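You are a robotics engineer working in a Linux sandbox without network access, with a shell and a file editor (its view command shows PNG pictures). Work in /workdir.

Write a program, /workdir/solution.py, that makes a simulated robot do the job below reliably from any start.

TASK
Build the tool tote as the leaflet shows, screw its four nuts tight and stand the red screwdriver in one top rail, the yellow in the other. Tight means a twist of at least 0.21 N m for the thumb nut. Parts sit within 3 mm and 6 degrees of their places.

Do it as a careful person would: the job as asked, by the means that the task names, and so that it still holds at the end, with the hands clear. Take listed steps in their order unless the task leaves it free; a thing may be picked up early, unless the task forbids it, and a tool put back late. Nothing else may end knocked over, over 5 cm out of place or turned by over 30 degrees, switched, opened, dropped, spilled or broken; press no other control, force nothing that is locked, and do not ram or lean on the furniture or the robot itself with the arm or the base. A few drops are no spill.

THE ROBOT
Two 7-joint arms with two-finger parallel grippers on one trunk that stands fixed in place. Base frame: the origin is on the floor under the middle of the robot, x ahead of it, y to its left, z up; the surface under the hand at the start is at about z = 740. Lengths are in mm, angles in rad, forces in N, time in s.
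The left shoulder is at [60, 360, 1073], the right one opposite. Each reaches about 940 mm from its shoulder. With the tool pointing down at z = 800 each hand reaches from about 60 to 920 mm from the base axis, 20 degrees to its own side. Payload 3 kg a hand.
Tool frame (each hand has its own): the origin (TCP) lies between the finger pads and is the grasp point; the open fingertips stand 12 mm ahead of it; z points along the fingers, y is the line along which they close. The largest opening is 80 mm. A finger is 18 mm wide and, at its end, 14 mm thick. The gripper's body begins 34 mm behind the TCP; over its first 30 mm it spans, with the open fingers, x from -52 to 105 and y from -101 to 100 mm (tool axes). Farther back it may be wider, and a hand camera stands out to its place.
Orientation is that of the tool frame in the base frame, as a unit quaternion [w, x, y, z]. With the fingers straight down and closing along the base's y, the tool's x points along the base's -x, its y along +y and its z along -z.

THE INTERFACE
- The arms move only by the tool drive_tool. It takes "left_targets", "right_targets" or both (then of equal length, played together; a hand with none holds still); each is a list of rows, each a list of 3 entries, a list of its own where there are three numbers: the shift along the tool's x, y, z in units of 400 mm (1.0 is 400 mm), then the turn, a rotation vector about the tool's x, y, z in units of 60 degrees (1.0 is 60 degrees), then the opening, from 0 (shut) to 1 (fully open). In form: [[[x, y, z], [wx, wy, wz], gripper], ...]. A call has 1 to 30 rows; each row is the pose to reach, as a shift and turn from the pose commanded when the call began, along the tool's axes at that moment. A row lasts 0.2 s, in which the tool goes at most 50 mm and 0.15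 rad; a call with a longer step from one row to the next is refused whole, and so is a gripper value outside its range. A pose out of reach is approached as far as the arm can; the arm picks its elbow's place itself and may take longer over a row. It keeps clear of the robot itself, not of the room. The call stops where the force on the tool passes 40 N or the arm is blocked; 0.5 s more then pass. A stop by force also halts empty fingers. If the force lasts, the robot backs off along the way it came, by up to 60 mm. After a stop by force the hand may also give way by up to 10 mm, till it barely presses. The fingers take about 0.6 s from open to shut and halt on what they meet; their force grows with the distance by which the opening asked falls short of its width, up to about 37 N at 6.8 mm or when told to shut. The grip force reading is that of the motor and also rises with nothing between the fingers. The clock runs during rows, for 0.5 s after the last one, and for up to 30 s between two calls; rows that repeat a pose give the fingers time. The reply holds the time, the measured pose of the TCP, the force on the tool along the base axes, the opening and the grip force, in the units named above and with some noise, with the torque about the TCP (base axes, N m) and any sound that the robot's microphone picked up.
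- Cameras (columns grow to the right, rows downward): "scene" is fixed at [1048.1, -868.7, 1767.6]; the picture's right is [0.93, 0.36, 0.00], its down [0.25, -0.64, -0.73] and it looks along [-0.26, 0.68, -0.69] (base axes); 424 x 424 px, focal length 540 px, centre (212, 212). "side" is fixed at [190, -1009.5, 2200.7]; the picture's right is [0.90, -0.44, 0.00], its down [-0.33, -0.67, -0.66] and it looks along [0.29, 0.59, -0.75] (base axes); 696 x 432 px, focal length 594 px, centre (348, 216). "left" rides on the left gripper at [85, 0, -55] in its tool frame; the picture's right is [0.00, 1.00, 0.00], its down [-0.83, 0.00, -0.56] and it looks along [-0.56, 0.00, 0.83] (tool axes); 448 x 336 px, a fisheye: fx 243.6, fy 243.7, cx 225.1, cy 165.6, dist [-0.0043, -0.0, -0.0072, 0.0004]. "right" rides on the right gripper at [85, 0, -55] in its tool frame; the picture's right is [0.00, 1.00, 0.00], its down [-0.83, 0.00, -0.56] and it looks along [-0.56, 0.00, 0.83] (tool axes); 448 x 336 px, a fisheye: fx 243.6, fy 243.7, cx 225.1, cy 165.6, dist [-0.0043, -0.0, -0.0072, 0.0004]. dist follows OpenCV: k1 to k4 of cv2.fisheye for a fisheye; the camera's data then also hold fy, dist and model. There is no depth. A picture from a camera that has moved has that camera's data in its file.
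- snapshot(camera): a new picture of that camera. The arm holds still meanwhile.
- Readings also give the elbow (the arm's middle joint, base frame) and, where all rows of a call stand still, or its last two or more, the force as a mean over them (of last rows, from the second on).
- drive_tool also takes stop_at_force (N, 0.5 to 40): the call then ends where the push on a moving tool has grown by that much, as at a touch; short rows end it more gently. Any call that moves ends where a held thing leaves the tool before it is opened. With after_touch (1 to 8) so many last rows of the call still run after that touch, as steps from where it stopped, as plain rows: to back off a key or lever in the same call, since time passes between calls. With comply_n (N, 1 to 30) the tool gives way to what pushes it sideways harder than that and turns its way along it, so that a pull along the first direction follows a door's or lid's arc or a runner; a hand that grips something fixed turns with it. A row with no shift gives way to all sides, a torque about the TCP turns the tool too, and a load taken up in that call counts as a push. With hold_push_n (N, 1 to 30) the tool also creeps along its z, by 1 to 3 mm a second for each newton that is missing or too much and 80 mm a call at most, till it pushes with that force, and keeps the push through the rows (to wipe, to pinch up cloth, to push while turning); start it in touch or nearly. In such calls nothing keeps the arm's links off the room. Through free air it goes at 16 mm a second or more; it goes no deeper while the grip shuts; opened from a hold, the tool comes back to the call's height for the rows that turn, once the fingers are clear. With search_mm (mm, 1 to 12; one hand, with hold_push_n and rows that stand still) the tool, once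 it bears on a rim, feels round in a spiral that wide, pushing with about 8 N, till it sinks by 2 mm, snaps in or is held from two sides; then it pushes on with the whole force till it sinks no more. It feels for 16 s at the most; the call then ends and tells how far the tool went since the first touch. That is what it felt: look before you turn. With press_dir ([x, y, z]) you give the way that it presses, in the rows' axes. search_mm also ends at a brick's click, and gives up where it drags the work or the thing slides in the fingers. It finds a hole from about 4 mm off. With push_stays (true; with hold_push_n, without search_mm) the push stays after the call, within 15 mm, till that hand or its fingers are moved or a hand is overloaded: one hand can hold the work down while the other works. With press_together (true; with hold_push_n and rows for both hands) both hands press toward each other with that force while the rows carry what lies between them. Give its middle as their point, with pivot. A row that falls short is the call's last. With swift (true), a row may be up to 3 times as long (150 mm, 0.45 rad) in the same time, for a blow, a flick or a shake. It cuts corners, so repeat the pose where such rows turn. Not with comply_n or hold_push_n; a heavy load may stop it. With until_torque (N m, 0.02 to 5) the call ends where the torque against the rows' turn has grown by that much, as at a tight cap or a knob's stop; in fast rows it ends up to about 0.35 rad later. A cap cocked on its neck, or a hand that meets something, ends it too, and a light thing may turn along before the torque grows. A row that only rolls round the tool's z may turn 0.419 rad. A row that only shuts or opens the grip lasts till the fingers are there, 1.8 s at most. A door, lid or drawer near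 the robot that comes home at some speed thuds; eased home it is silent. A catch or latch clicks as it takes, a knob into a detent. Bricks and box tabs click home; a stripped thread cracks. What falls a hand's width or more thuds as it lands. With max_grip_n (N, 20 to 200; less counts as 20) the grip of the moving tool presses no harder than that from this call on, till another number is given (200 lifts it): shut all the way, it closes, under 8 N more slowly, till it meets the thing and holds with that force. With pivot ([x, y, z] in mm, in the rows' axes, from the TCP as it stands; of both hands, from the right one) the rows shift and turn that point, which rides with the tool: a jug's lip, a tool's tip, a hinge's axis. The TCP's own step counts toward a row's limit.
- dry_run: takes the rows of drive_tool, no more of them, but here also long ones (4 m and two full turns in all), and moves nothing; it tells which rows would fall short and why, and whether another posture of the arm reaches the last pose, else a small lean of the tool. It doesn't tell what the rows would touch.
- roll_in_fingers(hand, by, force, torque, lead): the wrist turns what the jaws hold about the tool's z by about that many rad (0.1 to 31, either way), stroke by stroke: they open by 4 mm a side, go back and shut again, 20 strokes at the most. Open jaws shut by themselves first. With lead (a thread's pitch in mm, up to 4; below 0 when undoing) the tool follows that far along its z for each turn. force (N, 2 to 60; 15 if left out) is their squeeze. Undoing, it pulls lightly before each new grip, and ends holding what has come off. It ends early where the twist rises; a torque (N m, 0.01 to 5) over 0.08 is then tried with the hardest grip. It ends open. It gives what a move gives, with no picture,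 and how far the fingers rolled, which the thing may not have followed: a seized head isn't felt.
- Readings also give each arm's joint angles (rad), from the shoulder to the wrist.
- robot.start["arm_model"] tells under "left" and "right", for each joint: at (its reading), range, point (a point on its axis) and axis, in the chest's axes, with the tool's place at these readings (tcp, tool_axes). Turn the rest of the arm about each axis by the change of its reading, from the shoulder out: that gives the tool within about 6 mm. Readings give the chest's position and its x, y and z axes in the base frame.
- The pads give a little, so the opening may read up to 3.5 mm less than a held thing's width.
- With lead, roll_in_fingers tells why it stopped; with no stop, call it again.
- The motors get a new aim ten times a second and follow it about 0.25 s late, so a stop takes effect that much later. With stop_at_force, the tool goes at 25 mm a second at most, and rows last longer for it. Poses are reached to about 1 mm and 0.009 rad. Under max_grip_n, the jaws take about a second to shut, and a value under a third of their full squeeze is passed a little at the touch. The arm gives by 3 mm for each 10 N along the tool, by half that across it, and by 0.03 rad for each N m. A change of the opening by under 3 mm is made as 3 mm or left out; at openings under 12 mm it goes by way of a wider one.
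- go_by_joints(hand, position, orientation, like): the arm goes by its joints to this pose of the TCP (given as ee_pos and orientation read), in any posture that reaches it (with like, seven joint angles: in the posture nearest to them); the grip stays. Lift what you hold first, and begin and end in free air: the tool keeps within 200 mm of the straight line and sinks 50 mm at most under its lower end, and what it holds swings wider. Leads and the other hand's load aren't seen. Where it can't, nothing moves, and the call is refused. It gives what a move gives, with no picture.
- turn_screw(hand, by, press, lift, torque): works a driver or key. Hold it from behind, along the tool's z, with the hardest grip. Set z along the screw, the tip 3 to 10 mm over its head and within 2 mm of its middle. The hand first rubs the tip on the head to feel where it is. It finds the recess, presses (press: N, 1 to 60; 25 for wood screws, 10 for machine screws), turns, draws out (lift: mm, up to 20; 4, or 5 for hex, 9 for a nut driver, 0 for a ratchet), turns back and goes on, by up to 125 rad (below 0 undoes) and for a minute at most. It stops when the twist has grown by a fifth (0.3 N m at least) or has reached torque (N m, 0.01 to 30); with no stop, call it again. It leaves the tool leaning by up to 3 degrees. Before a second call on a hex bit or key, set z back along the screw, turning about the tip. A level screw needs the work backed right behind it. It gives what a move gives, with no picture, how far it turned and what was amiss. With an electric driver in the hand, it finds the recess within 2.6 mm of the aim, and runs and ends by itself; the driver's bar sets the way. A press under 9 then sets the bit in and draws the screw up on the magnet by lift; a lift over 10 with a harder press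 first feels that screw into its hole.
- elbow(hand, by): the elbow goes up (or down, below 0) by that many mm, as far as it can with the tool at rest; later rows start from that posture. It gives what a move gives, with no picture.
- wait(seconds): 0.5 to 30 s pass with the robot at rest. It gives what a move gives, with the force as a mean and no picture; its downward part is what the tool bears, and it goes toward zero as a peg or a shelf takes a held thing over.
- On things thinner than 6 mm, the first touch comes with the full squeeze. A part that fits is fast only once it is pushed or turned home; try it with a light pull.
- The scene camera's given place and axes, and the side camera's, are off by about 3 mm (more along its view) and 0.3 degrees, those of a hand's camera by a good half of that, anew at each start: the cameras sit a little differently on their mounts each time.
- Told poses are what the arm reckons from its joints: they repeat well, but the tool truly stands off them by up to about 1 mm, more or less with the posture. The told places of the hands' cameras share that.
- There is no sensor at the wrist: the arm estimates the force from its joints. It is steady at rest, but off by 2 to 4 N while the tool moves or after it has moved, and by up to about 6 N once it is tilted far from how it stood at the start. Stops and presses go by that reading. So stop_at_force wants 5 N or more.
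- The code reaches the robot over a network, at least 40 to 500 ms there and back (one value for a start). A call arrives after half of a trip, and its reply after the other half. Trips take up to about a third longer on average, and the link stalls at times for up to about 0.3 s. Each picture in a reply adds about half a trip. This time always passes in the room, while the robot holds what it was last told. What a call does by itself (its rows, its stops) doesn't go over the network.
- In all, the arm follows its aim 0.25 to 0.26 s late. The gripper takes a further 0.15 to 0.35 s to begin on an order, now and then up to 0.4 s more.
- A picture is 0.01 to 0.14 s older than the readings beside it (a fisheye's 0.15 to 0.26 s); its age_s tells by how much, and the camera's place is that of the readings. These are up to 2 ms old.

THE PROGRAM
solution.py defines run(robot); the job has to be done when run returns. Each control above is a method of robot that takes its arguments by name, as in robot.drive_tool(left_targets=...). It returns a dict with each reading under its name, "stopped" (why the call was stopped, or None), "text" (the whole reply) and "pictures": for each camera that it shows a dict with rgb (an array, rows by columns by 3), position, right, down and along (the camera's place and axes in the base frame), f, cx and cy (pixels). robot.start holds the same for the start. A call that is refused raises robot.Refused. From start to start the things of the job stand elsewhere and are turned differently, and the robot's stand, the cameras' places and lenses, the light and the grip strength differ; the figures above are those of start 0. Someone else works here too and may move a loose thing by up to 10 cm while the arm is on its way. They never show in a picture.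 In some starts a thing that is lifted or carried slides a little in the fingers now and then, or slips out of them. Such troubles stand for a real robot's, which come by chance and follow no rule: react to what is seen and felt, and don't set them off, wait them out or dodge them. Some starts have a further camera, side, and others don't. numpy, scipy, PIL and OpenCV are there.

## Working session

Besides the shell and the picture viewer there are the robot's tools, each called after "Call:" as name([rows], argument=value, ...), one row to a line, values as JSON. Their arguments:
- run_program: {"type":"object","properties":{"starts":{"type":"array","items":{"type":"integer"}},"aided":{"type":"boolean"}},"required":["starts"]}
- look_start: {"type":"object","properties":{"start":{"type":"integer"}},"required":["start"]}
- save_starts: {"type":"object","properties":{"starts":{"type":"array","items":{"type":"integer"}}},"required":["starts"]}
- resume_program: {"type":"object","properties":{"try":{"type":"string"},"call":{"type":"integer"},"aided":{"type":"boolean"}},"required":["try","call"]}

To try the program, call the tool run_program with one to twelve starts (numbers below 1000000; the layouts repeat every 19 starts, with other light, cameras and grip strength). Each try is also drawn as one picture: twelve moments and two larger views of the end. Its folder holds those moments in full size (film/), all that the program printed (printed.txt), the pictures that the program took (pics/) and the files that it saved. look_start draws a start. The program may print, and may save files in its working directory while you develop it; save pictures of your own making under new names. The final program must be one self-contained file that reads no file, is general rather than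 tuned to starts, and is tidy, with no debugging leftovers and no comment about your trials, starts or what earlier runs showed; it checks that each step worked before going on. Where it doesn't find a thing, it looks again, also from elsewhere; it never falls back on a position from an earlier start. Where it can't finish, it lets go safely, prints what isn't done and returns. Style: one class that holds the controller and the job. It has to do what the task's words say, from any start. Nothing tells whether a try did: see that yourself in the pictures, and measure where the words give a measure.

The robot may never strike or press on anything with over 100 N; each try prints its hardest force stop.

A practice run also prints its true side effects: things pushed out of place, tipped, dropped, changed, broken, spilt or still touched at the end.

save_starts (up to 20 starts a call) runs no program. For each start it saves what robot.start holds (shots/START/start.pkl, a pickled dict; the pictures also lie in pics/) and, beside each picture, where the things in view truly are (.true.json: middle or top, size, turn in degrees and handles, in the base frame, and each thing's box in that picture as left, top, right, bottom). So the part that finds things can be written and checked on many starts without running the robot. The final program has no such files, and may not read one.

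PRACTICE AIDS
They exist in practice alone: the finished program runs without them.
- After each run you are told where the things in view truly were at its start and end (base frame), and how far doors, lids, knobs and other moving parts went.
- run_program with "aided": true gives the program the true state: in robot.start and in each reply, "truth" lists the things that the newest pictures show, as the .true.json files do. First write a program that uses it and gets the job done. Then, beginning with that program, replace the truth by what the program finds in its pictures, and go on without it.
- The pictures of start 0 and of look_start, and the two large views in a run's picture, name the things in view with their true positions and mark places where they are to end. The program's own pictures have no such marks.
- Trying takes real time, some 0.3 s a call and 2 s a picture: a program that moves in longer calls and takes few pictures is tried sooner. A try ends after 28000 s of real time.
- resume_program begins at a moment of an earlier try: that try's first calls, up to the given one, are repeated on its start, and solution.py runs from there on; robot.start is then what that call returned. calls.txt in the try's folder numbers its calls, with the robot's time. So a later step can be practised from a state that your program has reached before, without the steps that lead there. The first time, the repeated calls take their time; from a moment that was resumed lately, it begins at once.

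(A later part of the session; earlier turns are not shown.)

```bash
cd /workdir && cat src/55_look.py
```

```text
    # ------------------------------------------------------------ looking

    def look(self, hand):
        picture = self.robot.snapshot(camera=hand)["pictures"][hand]
        view = make_view(picture, self.width(hand), self.mount[hand])
        view.by = hand
        change = self.tcp(hand)[:3, 3] - view.tool[:3, 3]
        self.bias[hand] = self.bias[hand] + change
        self.aim[hand] = pose(*-change) @ self.aim[hand]
        return view

    def look_from(self, hand, T):
        self.travel(hand, self.pulled_in(hand, T, 8), rest=2)
        return self.look(hand)

    def sweep(self, hand, shift=0.0):
        """Pictures of the hand's half of the table: along its near edge, and back along the far one."""
        self.opening[hand] = 80.0
        ys = SIDE[hand] * (np.array([520, 350, 180, 10]) - shift)
        stations = [(650 + shift, y, 975, -15) for y in ys] + [(830 - shift, y, 955, 10) for y in ys[::-1]]
        return [self.look_from(hand, tool((x, y, z), self.bearing(hand, (x, y, z)) / 2, lean))
                for x, y, z, lean in stations]

    def calibrate(self, hand):
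        """Find how the camera sits on the hand from pictures of the floor with only the last joint turned."""
        spot = self.pulled_in(hand, tool((*self.floor[:2, 3], 935)), 30)[:3, 3]
        shots = []
        for turn in (-90, 0, 90, 180):
            view = self.look_from(hand, tool(spot, self.bearing(hand, spot) - SIDE[hand] * turn))
            T, quality, spread = fit(SHAPES["floor"], self.floor, [view], (4, 4, 3, 0.4, 0.4, 1.5))
            if quality > 0.55 and spread[:3].max() < 0.5:
                shots.append((view.told, inv(view.pose) @ T))
        if len(shots) < 3:
            return False
        points = [(x, y, z) for x, y in RODS for z in (DECK, ROD_TOP)]

        def misses(x):
            floor = carry(self.floor @ pose(x[6], x[7], 0, x[8]), points)
            gaps = [carry(told @ twist(x) @ seen, points) - floor for told, seen in shots]
            return np.r_[np.ravel(gaps), x[:3] / 2, x[3:6] / 0.2]

        x = least_squares(misses, np.zeros(9)).x
        self.mount[hand] = twist(x)
        self.floor = self.floor @ pose(x[6], x[7], 0, x[8])
        return True

    def screens(self, T, *but):
        return [(SHAPES[kind], place) for kind, place in self.things(*but) if apart(place, T) < 260]

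    def find(self, views, kind, count=1, area=WORKTOP):
        """The poses of up to so many parts of a kind that stand outside the tote, the surest first."""
        found, shape, info = [], self.tote() if kind == "floor" else SHAPES[kind], KINDS[kind]
        if kind == "floor" and not self.wanted("short"):
            info = info._replace(level=RIM, colour=None, sure=0.04)
        for score, T in candidates(views, shape, info, area, count + 4):
            if kind != "floor" and (np.abs((inv(self.floor) @ T)[:2, 3]) < (137, 82)).all():
                continue
            near = nearest_views(views, kind, T)
            ways = [T, T @ pose(yaw=180)] if kind in ("rail", "floor") else [T]
            foot = [(SHAPES["rack"], raised(T, -6))] if kind in BOARDS else []
            sigma = (6 if kind in BOARDS else 3, 3, 0, 0, 0, 3 if info.turn else 0)
            T, quality, _ = max((fit(shape, P, near, sigma, foot) for P in ways), key=lambda f: f[1])
            if score * quality > info.sure:
                found.append((score * quality, T))
        log("find", kind, [round(f[0], 2) for f in found])
        return [T for _, T in sorted(found, key=lambda f: -f[0])[:count]]

    def wanted(self, kind):
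        """The seats of a kind that are still empty."""
        return [seat for seat in KINDS[kind].seats
                if not any(p.kind == kind and apart(p.seat, seat) < 10 for p in self.built)]

    def due(self):
        """The kind of part that the leaflet asks for next."""
        return next((kind for kind in KINDS if self.wanted(kind)), None)

    def missing(self, kind):
        """How many more parts of a kind are needed than are known to lie about."""
        return len(self.wanted(kind)) - sum(p.kind == kind for p in self.loose)

    def note_stand(self, kind, T):
        self.stands = [p for p in self.stands if p.kind != kind] + [SimpleNamespace(kind=kind, pose=T)]

    def find_boards(self, views):
        """The rack and the boards that are still wanted, traced from the tall handle board."""
        for handle in self.find(views, "handle"):
            ways = [handle @ pose(yaw=a) @ inv(IN_RACK[-1][1]) for a in (0, 180)]
            ways = [T for T in ways if any(p.kind == "rack" and apart(p.pose, T) < 120 for p in self.stands)] or ways
            load = merged([(SHAPES[kind], place) for kind, place in IN_RACK if self.wanted(kind)])
            rack = max((fit(load, T, nearest_views(views, "rack", T, 4), (3, 2, 0, 0, 0, 1.5), [(SHAPES["rack"], T)])
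                        for T in ways), key=lambda f: f[1])[0]
            self.note_stand("rack", rack)
            for kind in BOARDS:
                fits = []
                for place in [place for k, place in IN_RACK if k == kind and self.missing(kind)]:
                    others = [(SHAPES[k], rack @ P) for k, P in IN_RACK if P is not place and self.wanted(k)]
                    starts = [rack @ place @ pose(x) for x in ((0, -60, 60) if kind == "long" else (0,))]
                    fits.append(max((fit(SHAPES[kind], T, nearest_views(views, kind, T, 4), (20, 1, 0, 1, 0, 0.5),
                                         others + [(SHAPES["rack"], rack)]) for T in starts), key=lambda f: f[1]))
                log("boards", kind, [round(f[1], 2) for f in fits])
                fits = sorted(fits, key=lambda f: -f[1])[:self.missing(kind)]
                self.loose += [SimpleNamespace(kind=kind, pose=T) for T, quality, _ in fits if quality > 0.3]

    def find_in_seat(self, views, kind, seat, hands=()):
        """Take note of a part that is in this seat, or part of the way in. Tells whether there is one."""
        info, best = KINDS[kind], (None, 0.0)
        for height in np.arange(0, info.entry + 4, 8):
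            start = raised(self.floor @ seat, height)
            T, quality, _ = fit(SHAPES[kind], start, views, (1, 1, 3, 1.5, 1.5, 1.5 * bool(info.turn)),
                                self.screens(start) + list(hands))
            best = (T, quality) if quality > best[1] + 0.08 else best
            if best[1] > info.seen + 0.15:
                break
        log("seated", kind, best[0] is not None and untwist(inv(self.floor @ seat) @ best[0]), round(best[1], 2))
        if best[1] < info.seen:
            return False
        height = (inv(self.floor @ seat) @ best[0])[2, 3]
        if kind == "nut" and height < THREAD + 1:
            self.built.append(SimpleNamespace(kind=kind, seat=raised(seat, max(height, 0)), fast=False))
        elif height < 3:
            self.built.append(SimpleNamespace(kind=kind, seat=seat, fast=True))
        else:
            self.loose.append(SimpleNamespace(kind=kind, pose=best[0]))
        return True

    def fit_fallen(self, views, kind, T, spread):
        """Fit a part that may lie anyhow. A pose that is mostly hidden, or inside another thing, rates 0."""
        screens, near = self.screens(T), nearest_views(views, kind, T, 4)
        T, quality, _ = fit(SHAPES[kind], T, near, np.array([1, 1, 1, 2, 2, 1.5]) * spread, screens, middle_of(kind, T))
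        points = carry(T, SKINS[kind])
        core = points + 3.5 * unit(points.mean(0) - points)
        inside = sum((distance(shape, carry(inv(P), core)) == 0).mean() for shape, P in screens)
        shown = [len(seen_edges(v, SHAPES[kind], inv(v.pose) @ T, screens_for(v, screens))) for v in near]
        sound = inside < 0.08 and points[:, 2].min() > TABLE - 4 and sum(shown) > 0.4 * len(SHAPES[kind].edges)
        return T, quality * sound

    def fallen_poses(self, views, kind, area):
        """The likeliest (pose, quality) pairs for a part that lies flat or askew on the table or on something."""
        starts, fits = [], []
        for (rest, shape), foot in itertools.product(rests(kind), (0, 9, 19) + ((RIM,) if len(self.built) > 6 else ())):
            top = skin(shape, 7)[:, 2].max()
            info = KINDS[kind]._replace(foot=foot, level=top, turn=180 if shape.boxes.size else 0)
            starts += [(score, foot, T, rest) for score, T in candidates(views, shape, info, area, 5)]
        for _, foot, T, rest in sorted(starts, key=lambda s: -s[0])[:24]:
            ends = (0, 180) if len(alike(kind, T)) == 1 or kind == "rail" else (0,)
            slopes = [(0, 0)] + ([(0, 13), (0, -13), (16, 0), (-16, 0)] if foot else [])
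            for end, slope in itertools.product(ends, slopes):
                fits.append(self.fit_fallen(views, kind, T @ twist([0, 0, 0, *slope, 0]) @ pose(yaw=end) @ rest, 3.5))
        fits = [self.fit_fallen(views, kind, T, 2) for T, _ in sorted(fits, key=lambda f: -f[1])[:8]]
        return sorted(fits, key=lambda f: -f[1])

    def find_fallen(self, views, kind, area):
        """Look for a part that has fallen, and make sure of it from close by."""
        tried = []
        for T, quality in self.fallen_poses(views, kind, area):
            spot = middle_of(kind, T)
            if quality < 0.6 * KINDS[kind].seen or len(tried) == 3 or any(apart(spot, P) < 25 for P in tried):
                continue
            tried.append(spot)
            T, quality = self.look_closely(views, kind, T)
            if quality > KINDS[kind].seen:
                self.loose.append(SimpleNamespace(kind=kind, pose=alike(kind, T)[0]))
                return

    def look_closely(self, views, kind, T):
        """Fit a part, either way up, with two more pictures from close by."""
        spot = middle_of(kind, T)
        hand = min(HANDS, key=lambda h: apart(spot, pose(*self.shoulder[h])))
        close = [self.look_from(hand, self.viewpoint(hand, spot[:3, 3], turn)) for turn in (-50, 50)]
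        ways = [T] + ([flipped(kind, T)] if len(alike(kind, T)) == 1 else [])
        fits = [self.fit_fallen(close + views, kind, P, spread) for P in ways for spread in (1, 3)]
        log("close", kind, [(untwist(T), round(q, 2)) for T, q in fits])
        return max(fits, key=lambda f: f[1])

    def viewpoint(self, hand, spot, turn):
        """A tool pose from which the camera sees a spot from as near as is safe."""
        cloud, yaw = self.cloud(), self.bearing(hand, spot) + turn
        poses = [self.pulled_in(hand, pose(*spot[:2], z, yaw) @ tool((10, 0, 0)), 8) for z in range(860, 1001, 20)]
        return next((T for T in poses if T[2, 3] > spot[2] + 100 and self.room(hand, T, 80, cloud) > 20), poses[-1])

    def recognise(self, views, area):
        """Find all that is not yet in the tote. Tells whether nothing is missing."""
        known, self.loose, self.built = self.loose, [], [p for p in self.built if p.fast]
        kind = self.due()
        for seat in self.wanted(kind) if kind else ():
            self.find_in_seat(nearest_views(views, kind, self.floor @ seat), kind, seat)
        if self.wanted("handle"):
            self.find_boards(views)
        for kind in SMALL + DRIVERS:
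            if self.missing(kind):
                self.loose += [SimpleNamespace(kind=kind, pose=T) for T in self.find(views, kind, self.missing(kind))]
        for nut in [p for p in self.small() if p.kind == "nut" and known and all(apart(p.pose, k.pose) > 6 for k in known)]:
            self.loose = [p for p in self.loose if p is not nut]        # it has moved, and may lie upside down
            T, quality = self.look_closely(views, "nut", nut.pose)
            if quality > KINDS["nut"].seen:
                self.loose.append(SimpleNamespace(kind="nut", pose=T if fallen(T) else nut.pose))
        feet = np.array([p.pose[:2, 3] for p in self.loose if p.kind in DRIVERS])
        if len(feet) == 2 and np.linalg.norm(feet[1] - feet[0]) < 110:
            self.note_stand("block", pose(*feet.mean(0), TABLE, np.degrees(np.arctan2(*(feet[1] - feet[0])[::-1]))))
        if self.block_home is None:
            self.right_edge = min(self.right_edge, self.cloud()[:, 1].min())
        for kind in filter(self.missing, KINDS):
            self.find_fallen(views, kind, area)
        return not any(map(self.missing, KINDS))

    def tote(self):
        """All that is built, as one shape in the floor's frame."""
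        return merged([(SHAPES[p.kind], p.seat) for p in self.built if p.kind != "nut"])

    def find_tote(self, views):
        """Find the tote near its last place, or else anywhere. Tells whether it was found."""
        if self.floor is not None:
            T, quality, _ = fit(self.tote(), self.floor, nearest_views(views, "floor", self.floor), (6, 6, 0, 0, 0, 2))
            log("tote again", untwist(inv(self.floor) @ T), round(quality, 2))
            if quality > 0.5:
                self.floor = T
                return True
        for self.floor in self.find(views, "floor"):
            return True
        return False

    def survey(self, suspect):
        """Look the table over, from other places too while something is missing; for that, near the suspect place first.

        While one hand holds a part, the other one only looks for the tote.
        """
        views, hands = [], [hand for hand in HANDS if not self.held[hand]]
        for shift in (0, 60, -50):
            views += [view for hand in hands for view in self.sweep(hand, shift)]
            if not self.find_tote(views):
                continue
            if len(hands) == 1:
                return
            for hand in HANDS[::-1]:
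                self.calibrated[hand] = self.calibrated[hand] or self.calibrate(hand)
            for view in views:
                view.pose = view.told @ self.mount[view.by]
            area = WORKTOP if shift or suspect is None else [(c - 220, c + 220) for c in suspect[:2, 3]]
            if self.recognise(views, area) and all(self.calibrated.values()):
                return
        raise Trouble("not all parts can be found")

    def sight(self, hand, part, spread):
        """Refine a loose part's pose from a new picture; a board's together with its neighbours in the rack."""
        view, info = self.look(hand), KINDS[part.kind]
        start, least = stance(part.pose), info.seen
        screens = self.screens(start, part) + [self.hand_at(OTHER[hand])]
        if fallen(start):
            T, quality, left = fit(SHAPES[part.kind], start, [view], (spread, spread, 0.7, 1, 1, spread / 2), screens,
                                   middle_of(part.kind, start))
            least -= 0.08
        else:
            if part.kind in BOARDS:
                start, spread, least = self.sight_rack(view, part, spread), 0.4, least - 0.08
            lean = 1.0 if part.kind in BOARDS + DRIVERS else 0.1
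            sigma = (spread, spread, 0.3, lean, lean if part.kind in DRIVERS else 0.1, spread / 2 if info.turn else 0)
            T, quality, left = fit(SHAPES[part.kind], start, [view], sigma, screens)
        log("sight", part.kind, untwist(inv(part.pose) @ T), round(quality, 2), left)
        if quality < least:
            raise Trouble(f"a {info.name} is not where it was")
        part.pose = T

    def sight_rack(self, view, board, spread):
        """Where a picture shows a board, taken as one with the others that stand near it."""
        start = upright(board.pose)
        rest = [p for p in self.loose if p.kind in BOARDS and p is not board and apart(p.pose, start) < 330
                and p.pose[2, 3] < TABLE + 9 > start[2, 3] and not fallen(p.pose)]
        placed = [(SHAPES[board.kind], start)] + [(SHAPES[p.kind], p.pose) for p in rest]
        T, quality, left = fit_all(placed, [view], (spread, spread, 0.3, 0.1, 0.1, spread / 4),
                                   self.screens(start, board, *rest))
        log("rack", untwist(inv(start) @ T), round(quality, 2), left)
        for p in rest + [p for p in self.stands if p.kind == "rack" and start[2, 3] < TABLE + 9]:
            p.pose = pose(*(T @ inv(start) @ p.pose)[:2, 3], p.pose[2, 3], yaw_of(T @ inv(start) @ p.pose))
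        return T

    def hand_at(self, hand):
        return solid(PALM + fingers(self.width(hand))), self.tcp(hand)

    def tote_in(self, view, spread, others=()):
        """Where a picture shows the tote."""
        held = [(SHAPES[p.kind], self.tcp(h) @ p.grasp) for h, p in self.held.items() if p]
        sigma = (spread, spread, 1, 0.2, 0.2, spread / 3)
        T, quality, left = fit(self.tote(), self.floor, [view], sigma, [*held, *others, self.hand_at(OTHER[view.by])])
        log("tote", view.by, untwist(inv(self.floor) @ T), round(quality, 2), left)
        if quality < KINDS["floor"].seen:
            raise Trouble("the tote is not where it was")
        return T

    def lookout(self, hand):
        """A pose from which the hand sees, from the side, what the other hand holds."""
        holder, part = self.aim[OTHER[hand]], self.held[OTHER[hand]]
        target = carry(holder @ part.grasp, (0, 0, 20))
        ahead = LENS + 340 * np.array([-np.sin(np.radians(52)), 0, np.cos(np.radians(52))])
        cloud = self.cloud()
        spots = [tool(target, yaw, lean) @ pose(*-ahead) for yaw in range(-150, 151, 15) for lean in (25, 15)]
        spots = [T for T in spots if SIDE[hand] * (T[1, 3] - holder[1, 3]) > 80 and self.reaches(hand, T, 15)
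                 and self.room(hand, T, 80, cloud) > 20]
        return min(spots, default=None, key=lambda T: abs(T[:2, 1] @ holder[:2, 1]) + apart(T, self.home(hand)) / 1000
                   - T[2, 2] * 2)

    def side_views(self, hand, spread, others=()):
        """The other hand's picture, if it stands by to look, placed so that it agrees on where the tote is."""
        if apart(self.aim[OTHER[hand]], self.home(OTHER[hand])) < 8:
            return []
        view = self.look(OTHER[hand])
        view.pose = self.floor @ inv(self.tote_in(view, spread, others)) @ view.pose
        return [view]

    def sight_held(self, views, spread):
        """Refine how the held part sits in the fingers, which leave it free only between their pads.

        Tells whether it was seen there.
        """
        own, part = views[0], self.held[views[0].by]
        tote = [(self.tote(), self.floor)]
        terms = [(v, SHAPES[part.kind], lambda x, A=inv(v.pose) @ own.tool: A @ twist(x) @ part.grasp,
                  screens_for(v, tote if v is own else tote + [(own.hand, own.tool)])) for v in views]
        best = None
        for size in (spread, 7):
            found = align(terms, (size, 0.4, size, min(size, 3) if part.kind in DRIVERS else 0.4, size, 0.4))
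            log("held", part.kind, found[0], round(found[1], 2), found[2])
            shown = sum(len(seen_edges(v, shape, place(found[0]), screens)) for v, shape, place, screens in terms)
            if best is None or (found[1] > best[1] + 0.1 and shown > 0.7 * best[2]):
                best = found[0], found[1], shown
            if best[1] > 0.6:
                break
        if best[1] > 0.3:
            part.grasp = twist(best[0]) @ part.grasp
        return best[1] > 0.3
```

```bash
cd /workdir && cat src/65_handle.py src/70_nuts.py
```

```text
    # ------------------------------------------------------------ handling

    def come_to(self, hand, part, grasp):
        """Come near a part along the tool's axis, looking at it twice."""
        self.opening[hand] = gape(part.kind, grasp)
        self.travel(hand, self.pulled_in(hand, stance(part.pose) @ grasp @ pose(z=-110), 6), rest=2)
        self.sight(hand, part, 4)
        self.move(hand, self.pulled_in(hand, stance(part.pose) @ grasp @ pose(z=-45), 2), step=25, rest=2)
        self.sight(hand, part, 1.5)

    def take_hold(self, hand, part, grasp):
        name, thick = KINDS[part.kind].name, span(part.kind, grasp)
        self.come_to(hand, part, grasp)
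        goal = stance(part.pose) @ grasp
        thin = fingertips(goal, self.opening[hand]) < TABLE + 2.2       # then the table is felt for, to get a hold at all
        self.move(hand, goal @ pose(z=-28), step=25)
        if self.feel(hand, raised(goal, -4 * thin), 8 - 3 * thin):
            if apart3(self.tcp(hand), goal) > 4.5:
                raise Trouble(f"the fingers met something on the way to a {name}")
            self.move(hand, raised(self.aim[hand], self.over(hand, self.aim[hand]) + (1.8 if thin else 2.8)), rest=1)
        if not thick - 4.5 < self.grip(hand, 0) < thick + 2.5:
            raise Trouble(f"the fingers did not close on a {name}")
        miss = untwist(inv(self.tcp(hand)) @ goal)
        part.grasp, part.span = twist(miss * (1, 0, 1, 0, 1, 0)) @ inv(squared(part.kind, grasp)), thick

    def pick(self, move):
        hand, part = move.hand, move.part
        self.take_hold(hand, part, move.grasp)
        self.held[hand], part.origin = part, stance(part.pose)
        self.loose = [p for p in self.loose if p is not part]
        self.move(hand, self.pulled_in(hand, raised(self.aim[hand], lift(part.kind)), 1), step=10)

    def let_go(self, hand):
        """Open a little, and draw back along the tool's axis."""
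        self.held[hand] = None
        self.grip(hand, min(80.0, self.width(hand) + 12))
        self.move(hand, self.aim[hand] @ pose(z=-45), step=15, rest=2)

    def set_down(self, hand, place):
        part = self.held[hand]
        self.travel(hand, raised(place, 40) @ inv(part.grasp), rest=2)
        if self.sight_held([self.look(hand)], 3):
            self.move(hand, raised(place, 10) @ inv(part.grasp), step=15)
        self.feel(hand, raised(place, -4) @ inv(part.grasp), 6)
        part.pose = place
        self.loose.append(part)
        self.let_go(hand)
        self.sight(hand, part, 2)

    def hand_over(self, giver, plan):
        """Hold a part out, and take it with the other hand."""
        part, taker = self.held[giver], OTHER[giver]
        self.travel(giver, plan.place @ inv(part.grasp), rest=2)
        self.sight_held([self.look(giver)], 3)
        taken = SimpleNamespace(kind=part.kind, pose=self.tcp(giver) @ part.grasp @ plan.turn, origin=part.origin)
        self.take_hold(taker, taken, plan.grasp)
        self.held[taker] = taken
        self.let_go(giver)
        self.move(giver, self.aim[giver] @ pose(z=-50))
        self.travel(giver, self.home(giver))
        self.sight_held([self.look(taker)], 3)

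    def put_aside(self, parts, keep_off, good=None):
        """Take the first of the parts that can be taken to a free spot. Tells whether there was one."""
        for part in parts:
            move = self.plan_aside(part, keep_off, good or (lambda p: self.handy(p, keep_off)))
            if move:
                self.pick(move)
                self.set_down(move.hand, move.place)
                return True
        return False

    def line_up(self, hand, seat, height, spread):
        """Bring the held part to this height over the seat. Gives the tool's pose for the seat itself."""
        part = self.held[hand]
        ends = SHAPES[part.kind].boxes.reshape(-1, 3)[:, :1].max(initial=0) * np.array([[1, 0, 0], [-1, 0, 0]])
        for _ in range(5):
            own = self.look(hand)
            seen = self.tote_in(own, spread)
            if part.kind != "rail" or np.linalg.norm(carry(seen, seat[:3, 3]) - carry(self.floor, seat[:3, 3])) > 3:
                self.floor = seen
            if not self.sight_held([own] + self.side_views(hand, 2), spread):
                raise Trouble(f"a {KINDS[part.kind].name} has moved in the fingers")
            goal = upright(self.floor @ seat) @ inv(part.grasp)
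            miss = carry(raised(goal, height) @ part.grasp, ends) - carry(self.tcp(hand) @ part.grasp, ends)
            across, down = np.linalg.norm(miss[:, :2], axis=1).max(), -miss[:, 2].mean()
            log("miss", round(across, 2), round(down, 1))
            if across > 2 and down > 2:
                self.move(hand, raised(goal, height + down), step=10, turn=3)
            if across > 0.5 or abs(down) > 2:
                self.settle(hand, raised(goal, height), carry(part.grasp, ends))
            if across < 1.5 and abs(down) < 2:
                break
            spread = 1
        return goal

    def bring_over(self, move, seat):
        """Hold a part well above its seat, with the other hand looking on where its own camera can't tell."""
        hand, part = move.hand, move.part
        if not self.held[hand]:
            if part.kind == "rail":                         # in the hand it hides its rods, so they are looked at first
                self.opening[hand] = 80.0
                self.floor = self.tote_in(self.look_from(hand, raised(self.floor @ seat, 30) @ move.grasp), 3)
            self.pick(move)
        self.travel(hand, raised(self.floor @ seat, KINDS[part.kind].entry + HOVER) @ inv(part.grasp), rest=2)
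        spot = self.lookout(OTHER[hand]) if part.kind in BOARDS + DRIVERS else None
        if spot is not None:
            self.opening[OTHER[hand]] = 80.0
            self.travel(OTHER[hand], spot, rest=2)

    def over(self, hand, goal):
        return self.tcp(hand)[2, 3] - goal[2, 3]

    def put_in(self, move):
        """Take a part, lower it into its seat and see that it sits there."""
        hand, part, info = move.hand, move.part, KINDS[move.part.kind]
        self.bring_over(move, move.seat)
        height = info.entry
        for attempt, (dx, dy, yaw) in enumerate(DITHER):
            goal = self.line_up(hand, move.seat @ pose(dx, dy, 0, yaw), height + 5, 1 if attempt else 3)
            self.feel(hand, raised(goal, -4), 7)
            log("height", part.kind, attempt, round(self.over(hand, goal), 1))
            if 2.3 < self.over(hand, goal) < 12:
                self.feel(hand, raised(goal, -4), 7)
                log("height", part.kind, attempt, round(self.over(hand, goal), 1))
            height = self.over(hand, goal)
            if height < (12 if part.kind == "rail" else 2.3):       # a rail that is on its rods drops the rest
                break
            self.move(hand, raised(self.aim[hand], 5), step=5, rest=2)
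        else:
            raise Trouble(f"a {info.name} does not go into its place")
        self.let_go(hand)
        own, placed = self.look(hand), [(SHAPES[part.kind], self.floor @ move.seat)]
        self.floor = self.tote_in(own, 1.5, placed)
        if not self.find_in_seat([own] + self.side_views(hand, 2, placed), part.kind, move.seat, [self.hand_at(hand)]):
            raise Trouble(f"a {info.name} is not seen in its place")

    def slide_board(self, board, good):
        """Draw a long board along its slot, so that the hand can take it beside the handle board."""
        shifts = [side * length * board.pose[:2, 0] for length in (60, 70, 50) for side in (1, -1)]
        move = self.plan_slide(board, AT_BOARD_END, shifts, good)
        if move:
            self.take_hold(move.hand, board, move.grasp)
            self.move(move.hand, raised(move.shift @ stance(board.pose) @ move.grasp, 0.5), step=8, stop_at_force=15)
            board.pose = upright(self.tcp(move.hand) @ board.grasp)
            self.let_go(move.hand)
        return bool(move)

    def slide(self, part, good):
        """Draw a part over the table with the fingertips on its top, to where the fingers can get around it."""
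        move = self.plan_fingertip_slide(part, good)
        if not move:
            return False
        hand = move.hand
        self.come_to(hand, part, move.grasp)
        self.move(hand, raised(stance(part.pose) @ move.grasp, 6), step=20)
        self.feel(hand, raised(stance(part.pose) @ move.grasp, -6), 5)
        start = self.aim[hand]
        path = between(self.shoulder[hand], start, move.shift @ start, 10)
        self.drive(hand, [start] * 8 + path, hold_push_n=8, press_dir=(-start[2, :3]).tolist())
        part.pose = pose(*(self.tcp(hand) - start)[:2, 3]) @ part.pose
        self.move(hand, raised(self.aim[hand], 10), step=10)
        self.move(hand, self.aim[hand] @ pose(z=-60), rest=2)
        if fallen(part.pose):
            raise Trouble(f"a {KINDS[part.kind].name} that had fallen was drawn into the open")
        self.sight(hand, part, 8)
        return True

    def pull_block(self, move, keep_off):
        """Pull the screwdrivers' block, unless a part has to be taken out of its way first."""
        tree = cKDTree(move.swept[:, :2])
        blocking = [p for p in self.small() if tree.query(carry(p.pose, footprint(p.kind))[:, :2])[0].min() < 8]
        if blocking:
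            return self.put_aside(blocking, np.r_[keep_off, move.swept])
        hand, driver, block = move.hand, move.part, self.block_load()[0]
        self.block_home = block.pose if self.block_home is None else self.block_home
        self.take_hold(hand, driver, move.grasp)
        start = self.aim[hand]
        self.move(hand, move.shift @ start, step=8, stop_at_force=12)
        for part in self.block_load():
            part.pose = pose(*(self.aim[hand] - start)[:2, 3]) @ part.pose
        self.let_go(hand)
        if apart(block.pose, self.block_home) < 20:
            self.block_home = None
        return True

    def shift_block(self, part, keep_off, good):
        """Pull the screwdrivers' block aside if only that lets a hand move the part."""
        def movable(p):
            loose, self.loose = self.loose, [q for q in self.loose if q is p or q.kind not in SMALL]
            move = self.in_reach(p) and (self.plan_aside(p, keep_off, lambda q: self.handy(q, keep_off))
                                         or p.kind == "rail" and self.plan_fingertip_slide(p, good))
            self.loose = loose
            return move

        load = self.block_load()
        if len(load) < 3 or sum(p is part for p in self.pulled_for) > 1 or movable(part):
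            return False
        for length, side in itertools.product((40, 70, 100, 130, 160), (1, -1)):
            shift = load[0].pose[:2, 0] * side * length
            move = self.plan_pull(shift)
            if move and self.if_moved(load, pose(*shift), movable, part) and self.pull_block(move, keep_off):
                self.pulled_for += [part] if self.block_home is not None else []
                return True
        return False

    def return_block(self, keep_off):
        """Pull the screwdrivers' block back to where it stood."""
        block = self.block_load()[0]
        along = block.pose[:2, 0]
        move = self.plan_pull(along * (along @ (self.block_home - block.pose)[:2, 3]))
        if not (move and self.pull_block(move, keep_off)):
            raise Trouble("the screwdrivers' block can't be put back")

    def clear_around(self, part, keep_off, ways=None):
        """Take away one of the small parts that keep the hand from this one."""
        others = self.small(part)
        for hold in itertools.islice(self.holds(part, self.cloud(part, *others), ways=ways or touches(part)), 12):
            way = self.approach(hold.hand, part, hold.grasp)

            def clear(p):
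                return self.way_cost(hold.hand, way, gape(part.kind, hold.grasp), heap(carry(p.pose, SKINS[p.kind])), 4)

            if self.put_aside([p for p in others if not clear(p)], keep_off, lambda p: clear(p) and self.handy(p, keep_off)):
                return True
        return False

    def kept_free(self, route):
        """Points that parts must not be put near: the floor's route, the tote at its end, the block's way back."""
        return heap(carry(route[-1], FINISHED), self.block_at_home(), *(carry(T, FLOOR_RIM * 1.15) for T in route))

    def make_room(self, parts, keep_off, good):
        """Do one thing that brings one of the parts nearer to passing the test. Tells whether there was one."""
        return any(p.kind == "long" and self.slide_board(p, good) for p in parts) or \
            any(p.kind == "rail" and self.slide(p, good) for p in parts) or \
            any(self.in_reach(p) and self.clear_around(p, keep_off) for p in parts) or \
            any(p.kind in SMALL and self.shift_block(p, keep_off, good) for p in parts) or \
            any(not self.in_reach(p) and self.clear_around(p, keep_off) for p in parts)

    def misplaced(self, part, route):
        """Whether a part lies on the floor's route, or would be out of reach once the tote stands at its end."""
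        return len(route) > 1 and intrusion(route, carry(part.pose, SKINS[part.kind])) > 0 or \
            self.hemmed(part, carry(route[-1], FINISHED))

    def clear_way(self, parts, route):
        """Do one thing toward getting these parts out of the way. Tells whether there was one."""
        keep_off, parts = self.kept_free(route), sorted(parts, key=lambda p: p.kind != "rail")
        return self.put_aside(parts, keep_off, lambda p: self.handy(p, keep_off) and not self.misplaced(p, route)) or \
            self.make_room([p for p in parts if not self.handy(p, NOTHING)], keep_off,
                           lambda p: self.handy(p, NOTHING) or not self.misplaced(p, route))

    def drag_floor(self, drag):
        """Drag the floor by one of its posts."""
        hand, post = drag.hand, SimpleNamespace(kind="post", pose=self.floor @ drag.post.seat)
        self.built = [p for p in self.built if p is not drag.post]
        try:
            self.take_hold(hand, post, drag.grasp)
        finally:
            self.built.append(drag.post)
        stops = [self.aim[hand]] + [T @ drag.post.seat @ drag.grasp for T in drag.route]
        self.drive(hand, [T for A, B in zip(stops, stops[1:]) for T in between(self.shoulder[hand], A, B, 12, 4)])
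        self.floor = drag.route[-1]
        self.let_go(hand)
        self.look_at_tote(hand)
        if any(intrusion(drag.route + [self.floor], carry(p.pose, SKINS[p.kind])) > 20 for p in self.small()):
            raise Trouble("the floor may have pushed a part along")

    def look_at_tote(self, hand):
        spot = self.floor[:3, 3] + (-30, 0, 250)
        self.floor = self.tote_in(self.look_from(hand, tool(spot, self.bearing(hand, spot) / 2)), 9)

    # ------------------------------------------------------------ the nuts

    def swing(self, hand, seat):
        """Where the hand has most room to turn a nut: its yaw from the floor's, and the angle clockwise from there."""
        spot, cloud = carry(self.floor @ seat, (0, 0, NUT_GRIP)), above(self.cloud(), TABLE + ROD_TOP + 16)
        middle = self.bearing(hand, spot) - SIDE[hand] * WRIST_MIDDLE
        runs = itertools.groupby(middle + np.arange(156, -157, -3),
                                 lambda yaw: self.room(hand, tool(spot, yaw), NUT_GAPE, cloud) > 6)
        yaws = max((list(run) for free, run in runs if free), key=len, default=[])
        if len(yaws) < 8 or posture(self.shoulder[hand], tool(spot)).stretch < 1:
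            raise Trouble("there is no room to turn a thumb nut")
        return yaws[0] - yaw_of(self.floor), min(yaws[0] - yaws[-1], 150.0)

    def set_nut(self, move):
        """Take a nut, put it on the tip of its rod and give it a first turn under a light push."""
        hand = move.hand
        first, swing = self.swing(hand, move.seat)
        log("swing", first, swing)
        seat = tool(carry(move.seat, move.grasp[:3, 3]), first) @ inv(move.grasp)
        self.bring_over(move, seat)
        for spread in (3, 1, 1):
            goal = self.line_up(hand, seat, KINDS["nut"].entry + 4, spread)
            self.feel(hand, goal, 5)
            self.drive(hand, [self.aim[hand]] * 5, hold_push_n=5)
            log("height nut", round(self.over(hand, goal), 1))
            if self.over(hand, goal) > THREAD + 0.8:
                self.drive(hand, [self.aim[hand]] * 3, hold_push_n=5, search_mm=4)
                log("height nut", round(self.over(hand, goal), 1))
            if self.over(hand, goal) < THREAD + 0.8:
                break
            self.move(hand, raised(self.aim[hand], 10), step=5, rest=2)
        else:
            raise Trouble("a thumb nut does not go onto its rod")
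        self.drive(hand, rolled(self.aim[hand], swing, 8), hold_push_n=5)
        self.held[hand] = None
        self.grip(hand, NUT_GAPE)
        self.aim[hand] = self.tcp(hand)
        self.built.append(SimpleNamespace(kind="nut", seat=raised(seat, THREAD - swing / 360), fast=False))
        self.tighten(hand, self.built[-1], first, swing)

    def come_to_nut(self, nut):
        """Take up the turning of a nut that is on its rod."""
        spot = carry(self.floor @ nut.seat, (0, 0, NUT_GRIP))
        hand = max(HANDS, key=lambda h: posture(self.shoulder[h], tool(spot)).stretch)
        first, swing = self.swing(hand, nut.seat)
        grasp = tool(carry(nut.seat, (0, 0, NUT_GRIP + 1)), first)
        self.opening[hand] = NUT_GAPE
        self.travel(hand, raised(self.floor @ grasp, 50), rest=2)
        self.floor = self.tote_in(self.look(hand), 4)
        self.move(hand, raised(self.floor @ grasp, 25), step=15)
        if self.feel(hand, self.floor @ grasp, 8):
            raise Trouble("the fingers met something on the way to a thumb nut")
        self.tighten(hand, nut, first, swing)

    def sight_nut(self, hand, nut):
        """See that a nut is as far down its rod as its turns should have taken it."""
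        view = self.look(hand)
        self.floor = self.tote_in(view, 2)
        T, quality, _ = fit(SHAPES["nut"], self.floor @ nut.seat, [view], (0.15, 0.15, 2, 0.3, 0.3, 0),
                            [(self.tote(), self.floor)])
        log("nut", round(nut.seat[2, 3] - RAIL_TOP, 2), round((inv(self.floor) @ T)[2, 3] - RAIL_TOP, 2), round(quality, 2))
        if quality < 0.35 or (inv(self.floor @ nut.seat) @ T)[2, 3] > 2:
            raise Trouble("a thumb nut does not go down its rod")

    def tighten(self, hand, nut, first, swing):
        """Turn a nut stroke by stroke, slowly at the end, till it is down and has stood up to the torque twice running."""
        stops, left = 0, 360 * (nut.seat[2, 3] - RAIL_TOP)
        for stroke in itertools.count():
            if stroke % 6 == 0:
                self.sight_nut(hand, nut)
            start, yaw = yaw_of(self.floor) + first, heading(self.aim[hand])
            centred = tool(carry(self.floor @ nut.seat, (0, 0, NUT_GRIP)), yaw)
            back = [self.aim[hand], centred] + rolled(centred, wrap(yaw - start + 90) - 90, 23)
            self.drive(hand, back + back[-1:] * 2, openings=[NUT_GAPE] * (len(back) + 1) + [0])
            if not 2 * NUT_R - 4 < self.width(hand) < 2 * NUT_R + 2.5:
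                raise Trouble("the fingers did not close on a thumb nut")
            tight = float(np.clip(PAD_TORQUE * self.now[hand + "_grip_force"], *TIGHT))
            angle, step, torque = (min(swing, 50), 6, tight) if stops or left < 75 else (min(swing, left - 50), 23, 0.45)
            stopped = self.drive(hand, rolled(self.aim[hand], angle, step), until_torque=torque)
            stops = stops + 1 if stopped else 0
            left -= wrap(start - heading(self.tcp(hand)) - 90) + 90
            log("stroke", stroke, round(left), stops)
            if stops > 1 and left < -30 or stops > 4 or left < -500:       # at the last, the pads have long been slipping
                break
            nut.seat[2, 3] = RAIL_TOP + max(left, 0) / 360
        nut.seat[2, 3] = RAIL_TOP
        self.let_go(hand)
        self.sight_nut(hand, nut)
        nut.fast = True
```

```bash
cd /workdir && cat src/80_job.py src/dev.txt x/full.txt x/quick.txt; cat tr.sh lg.sh rs.py
```

```text
    # ------------------------------------------------------------ the steps of the leaflet

    def bring_floor(self):
        """Do the next thing that leads to the floor lying where both hands can work on it, with room around.

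        Tells whether there was anything to do.
        """
        if self.drag is None and self.site_cost(self.floor) > (8 if self.drags < 3 else 25):
            self.drag = self.plan_drag()
            if not self.drag and self.site_cost(self.floor) > 25:
                raise Trouble("the floor can't be brought within reach")
        route = self.drag.route if self.drag else [self.floor]
        parts = [p for p in self.small() if self.misplaced(p, route)]
        if self.clear_way(parts, route):
            return True
        if parts and self.drag and not self.drag.wary:
            self.drag = self.plan_drag(parts) or self.drag
            self.drag.wary = True
        elif self.block_home is not None:
            self.return_block(self.kept_free(route))
        elif self.drag:
            drag, self.drag, self.drags, self.pulled_for = self.drag, None, self.drags + 1, []
            self.drag_floor(drag)
        else:
            self.sited = not self.wanted("post")
            return False
        return True

    def go_on_with(self, hand):
        """Take the part in a hand to a free spot, or else to its seat; by way of the other hand if it is held the wrong way."""
        part, keep_off = self.held[hand], self.kept_free([self.floor])
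        part.pose = self.tcp(hand) @ part.grasp

        def onward(part, hold):
            aside = part.kind in SMALL and (self.plan_aside(part, keep_off, lambda p: self.handy(p, keep_off), hold)
                                            or self.plan_aside(part, NOTHING, lambda p: True, hold))
            return aside or part.kind == self.due() and self.plan_seat(part, hold)

        move = onward(part, Hold(hand, inv(part.grasp), 0, 0))
        if move and hasattr(move, "seat"):
            (self.set_nut if part.kind == "nut" else self.put_in)(move)
        elif move:
            self.set_down(hand, move.place)
        else:
            plan = self.plan_hand_over(hand, onward)
            if not plan:
                raise Trouble(f"a {KINDS[part.kind].name} is held the wrong way")
            self.hand_over(hand, plan)

    def rescue(self, part):
        """Take up a part that has fallen over, or make room for that. Tells whether anything could be done."""
        keep_off, ways = self.kept_free([self.floor]), GRASPS[part.kind] + SIDE_GRASPS[part.kind]

        def direct(p):
            move = self.plan_aside(p, keep_off, lambda q: self.handy(q, keep_off)) if p.kind in SMALL else self.plan_seat(p)
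            return move and move.cost < 16 and move

        def passed_on(p):
            holds = sorted(self.holds(p, self.cloud(p), ways=ways), key=lambda h: h.cost + h.cramp - (h.hand == "left"))
            return next((hold for hold in holds[:30] if any(takings(p.kind, hold.grasp))), None)

        def free(p):
            return any(hold.cramp < 1.8 for turn in guises(p) for hold in self.holds(p, self.cloud(p), ways=turned(turn, ways)))

        for test, turn in itertools.product((direct, passed_on), guises(part)):
            hold = self.if_at(part, part.pose @ turn, test)
            if hold:
                self.pick(SimpleNamespace(part=part, hand=hold.hand, grasp=turn @ hold.grasp))
                part.grasp = part.grasp @ turn
                return True
        return any(self.clear_around(part, keep_off, turned(turn, ways)) for turn in guises(part)) or self.slide(part, free)

    def step(self):
        """Do the next thing that is due. Tells whether there was one."""
        for hand in filter(self.held.get, HANDS):
            self.go_on_with(hand)
            return True
        for nut in self.built:
            if not nut.fast:
                self.come_to_nut(nut)
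                return True
        if any(fallen(part.pose) and self.rescue(part) for part in self.loose):
            return True
        kind = self.due()
        if not kind:
            return False
        parts = [p for p in self.loose if p.kind == kind]
        move = min(filter(None, map(self.plan_seat, parts)), default=None,
                   key=lambda m: m.cost + apart(m.part.pose, SITE) / 200)
        keep_off = self.kept_free([self.floor])
        easy_post = kind == "post" and move and move.cost < 4
        if len(self.built) > 1 and not self.sited and not easy_post and self.bring_floor():
            return True
        if kind in DRIVERS and self.block_home is not None:
            self.return_block(keep_off)
        elif move:
            (self.set_nut if kind == "nut" else self.put_in)(move)
        elif not (kind in SMALL and self.put_aside(parts, keep_off, self.plan_seat)
                  or self.make_room(parts, keep_off, self.plan_seat)):
            raise Trouble(f"a {KINDS[kind].name} can't be brought to its place")
        return True

    def take_stock(self):
        """Get the hands clear and find out anew where everything is."""
        suspect = self.aim.get(self.busy)
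        if all(self.held.values()):
            self.let_go(self.busy)
        for hand in HANDS:
            self.back_off(hand)
        for hand in filter(self.held.get, HANDS):
            self.travel(hand, self.home(hand))
        self.drag, self.sited = None, self.sited and len(self.wanted("short")) < 2
        self.survey(suspect)

    def leave(self):
        """Put back what is still in a hand, and take the hands away."""
        for hand, part in self.held.items():
            try:
                if part:
                    T = raised(part.origin, 30) @ inv(part.grasp)
                    self.travel(hand, T if self.reaches(hand, T) and T[2, 2] < -0.5 else self.home(hand))
                    self.feel(hand, raised(self.aim[hand], TABLE - self.aim[hand][2, 3]), 6)
                    self.let_go(hand)
                self.back_off(hand)
                self.travel(hand, self.home(hand))
            except (Trouble, self.robot.Refused) as trouble:
                print(f"While leaving: {trouble}.")

    def build(self):
        """Do the job. After any trouble, take stock and go on from there, as long as the work advances."""
        troubles, idle, lost = 0, 0, True
        while troubles < 5 and idle < 25:
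            before = sum(p.fast for p in self.built)
            try:
                if lost:
                    self.take_stock()
                lost = False
                checkpoint(self)
                if not self.step():
                    break
            except (Trouble, ValueError, self.robot.Refused) as trouble:
                print(f"Taking stock again: {trouble}.")
                log("TROUBLE", trouble, ">".join(f.name for f in traceback.extract_tb(trouble.__traceback__)))
                troubles, lost = troubles + 1, True
            troubles, idle = (0, 0) if sum(p.fast for p in self.built) > before else (troubles, idle + 1)
        self.leave()
        self.built = [p for p in self.built if p.fast]
        undone = [f"{len(self.wanted(kind))} x {info.name}" for kind, info in KINDS.items() if self.wanted(kind)]
        print("Not done: " + ", ".join(undone) + "." if undone else "The tote is built.")


def run(robot):
    ToteBuilder(robot).build()


# ======================================================================= dev
import builtins, pickle, time, traceback
np.set_printoptions(precision=2, suppress=True, linewidth=200)
LOG = open('log.txt', 'w')
def log(*a): builtins.print(*a, file=LOG, flush=True)
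class Spy:
    def __init__(s, robot): s.r = robot; s.start = robot.start; s.Refused = robot.Refused; s.n = 0; s.last = robot.start; s.truth = {}; s.k = 0
    def __getattr__(s, name):
        def call(**kw):
            r = getattr(s.r, name)(**kw); s.n += 1
            if name == 'snapshot':
                cam = kw['camera']
                pickle.dump((r['pictures'][cam], cam, {k: v for k, v in s.last.items() if k not in ('pictures', 'arm_model')}, r.get('truth')), open(f'p{s.k:03d}.pkl', 'wb'))
                log(f'  #{s.n} pic {s.k} {cam}'); s.k += 1; s.shot = r
                return r
            if name == 'dry_run': return r
            s.last = r
            h = kw.get('hand') or ('left' if 'left_targets' in kw else 'right')
            extra = [l for l in r['text'].split('\n') if not l.startswith(('left', 'right', 'time_s', 'chest', 'truth')) or ' hand ' in l]
            o = {k: (len(v) if k.endswith('targets') else v) for k, v in kw.items() if k != 'hand'}
            log(f"  #{s.n} t={r['time_s']} {name[:5]} {h[0]} {list(o.values())} p={r[h+'_ee_pos']} F={r[h+'_wrist_force']} T={r[h+'_torque']} w={r[h+'_gripper_width']} g={r[h+'_grip_force']}", r['stopped'] or '', *extra)
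            return r
        return call
STATE = None
CK = [0]
def checkpoint(b):
    i = CK[0]; CK[0] += 1
    pickle.dump((b.robot.n, {k: v for k, v in b.__dict__.items() if k not in ('robot', 'now', 'take_stock')}), open(f'ck{i:02d}.pkl', 'wb'))
    log(f"== ck{i} call {b.robot.n} t={b.robot.last['time_s']} built {len(b.built) - 1} cpu {time.process_time():.0f}")
def begin(robot):
    robot = Spy(robot)
    if STATE:
        import base64
        robot.n, d = pickle.loads(base64.b64decode(STATE)); b = ToteBuilder.__new__(ToteBuilder); b.__dict__.update(d); b.robot = robot; b.now = robot.r.wait(seconds=0.5); robot.n += 1; robot.last = b.now
        b.take_stock = lambda: b.__dict__.pop('take_stock')
        return b
    return ToteBuilder(robot)
def print(*a): log('PRINT', *a)
def run(robot):
    try: begin(robot).build()
    except Exception: log('CRASH', traceback.format_exc()[-900:])
_full = ToteBuilder.tighten
def _tighten(self, hand, nut, first, swing):
    if not any(p.kind == 'nut' and p.fast for p in self.built): return _full(self, hand, nut, first, swing)
    self.sight_nut(hand, nut); self.let_go(hand); nut.fast = True
ToteBuilder.tighten = _tighten
#!/bin/bash
# tr.sh RUN : troubles per start
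for d in $(printf 'runs/%03d_start*' $1); do echo "## ${d#*start} $(grep -E '^PRINT (Not|The)' $d/log.txt | cut -c7-60)"; awk '/^== ck/{ck=$2" "$5" b"$7} /^  #[0-9]+ t=/{n=$1; last=$0} /^(TROUBLE|CRASH)/{sub(/TROUBLE /,""); sub(/build>/,""); sub(/step>/,""); s=$0; if (s==p) printf "+"; else printf "%s  %s %s %s", (p?"\n":""), ck, n, s; p=s} END{if(p) print ""}' $d/log.txt | cut -c1-170; done
#!/bin/bash
# lg.sh RUN START FROM_PATTERN [NLINES] : compact log
f=$(printf 'runs/%03d_start%d/log.txt' $1 $2)
grep -A${4:-40} -m1 -- "$3" $f | sed -e 's/  #/#/' -e 's/ drive / /' -e 's/stopped in row \([0-9]*\) (\w* hand): the force on the tool changed by as much.*/STOP r\1/' -e 's/ T=\[[^]]*\]//' -e 's/, /,/g' | cut -c1-${5:-170}
# rs.py RUN START CK [tail] : build a resume version; prints the call number
import sys,pickle,base64,subprocess
n,s,k=map(int,sys.argv[1:4]); d=open(f'runs/{n:03d}_start{s}/ck{k:02d}.pkl','rb').read()
t=open('x/full.txt').read().replace('STATE = None','STATE = %r'%base64.b64encode(d))
if len(sys.argv)>4: t+='\n'+open(sys.argv[4]).read()
open('x/tmp.txt','w').write(t); subprocess.run(['./mk.sh','x/tmp.txt']); print('call',pickle.loads(d)[0])
```

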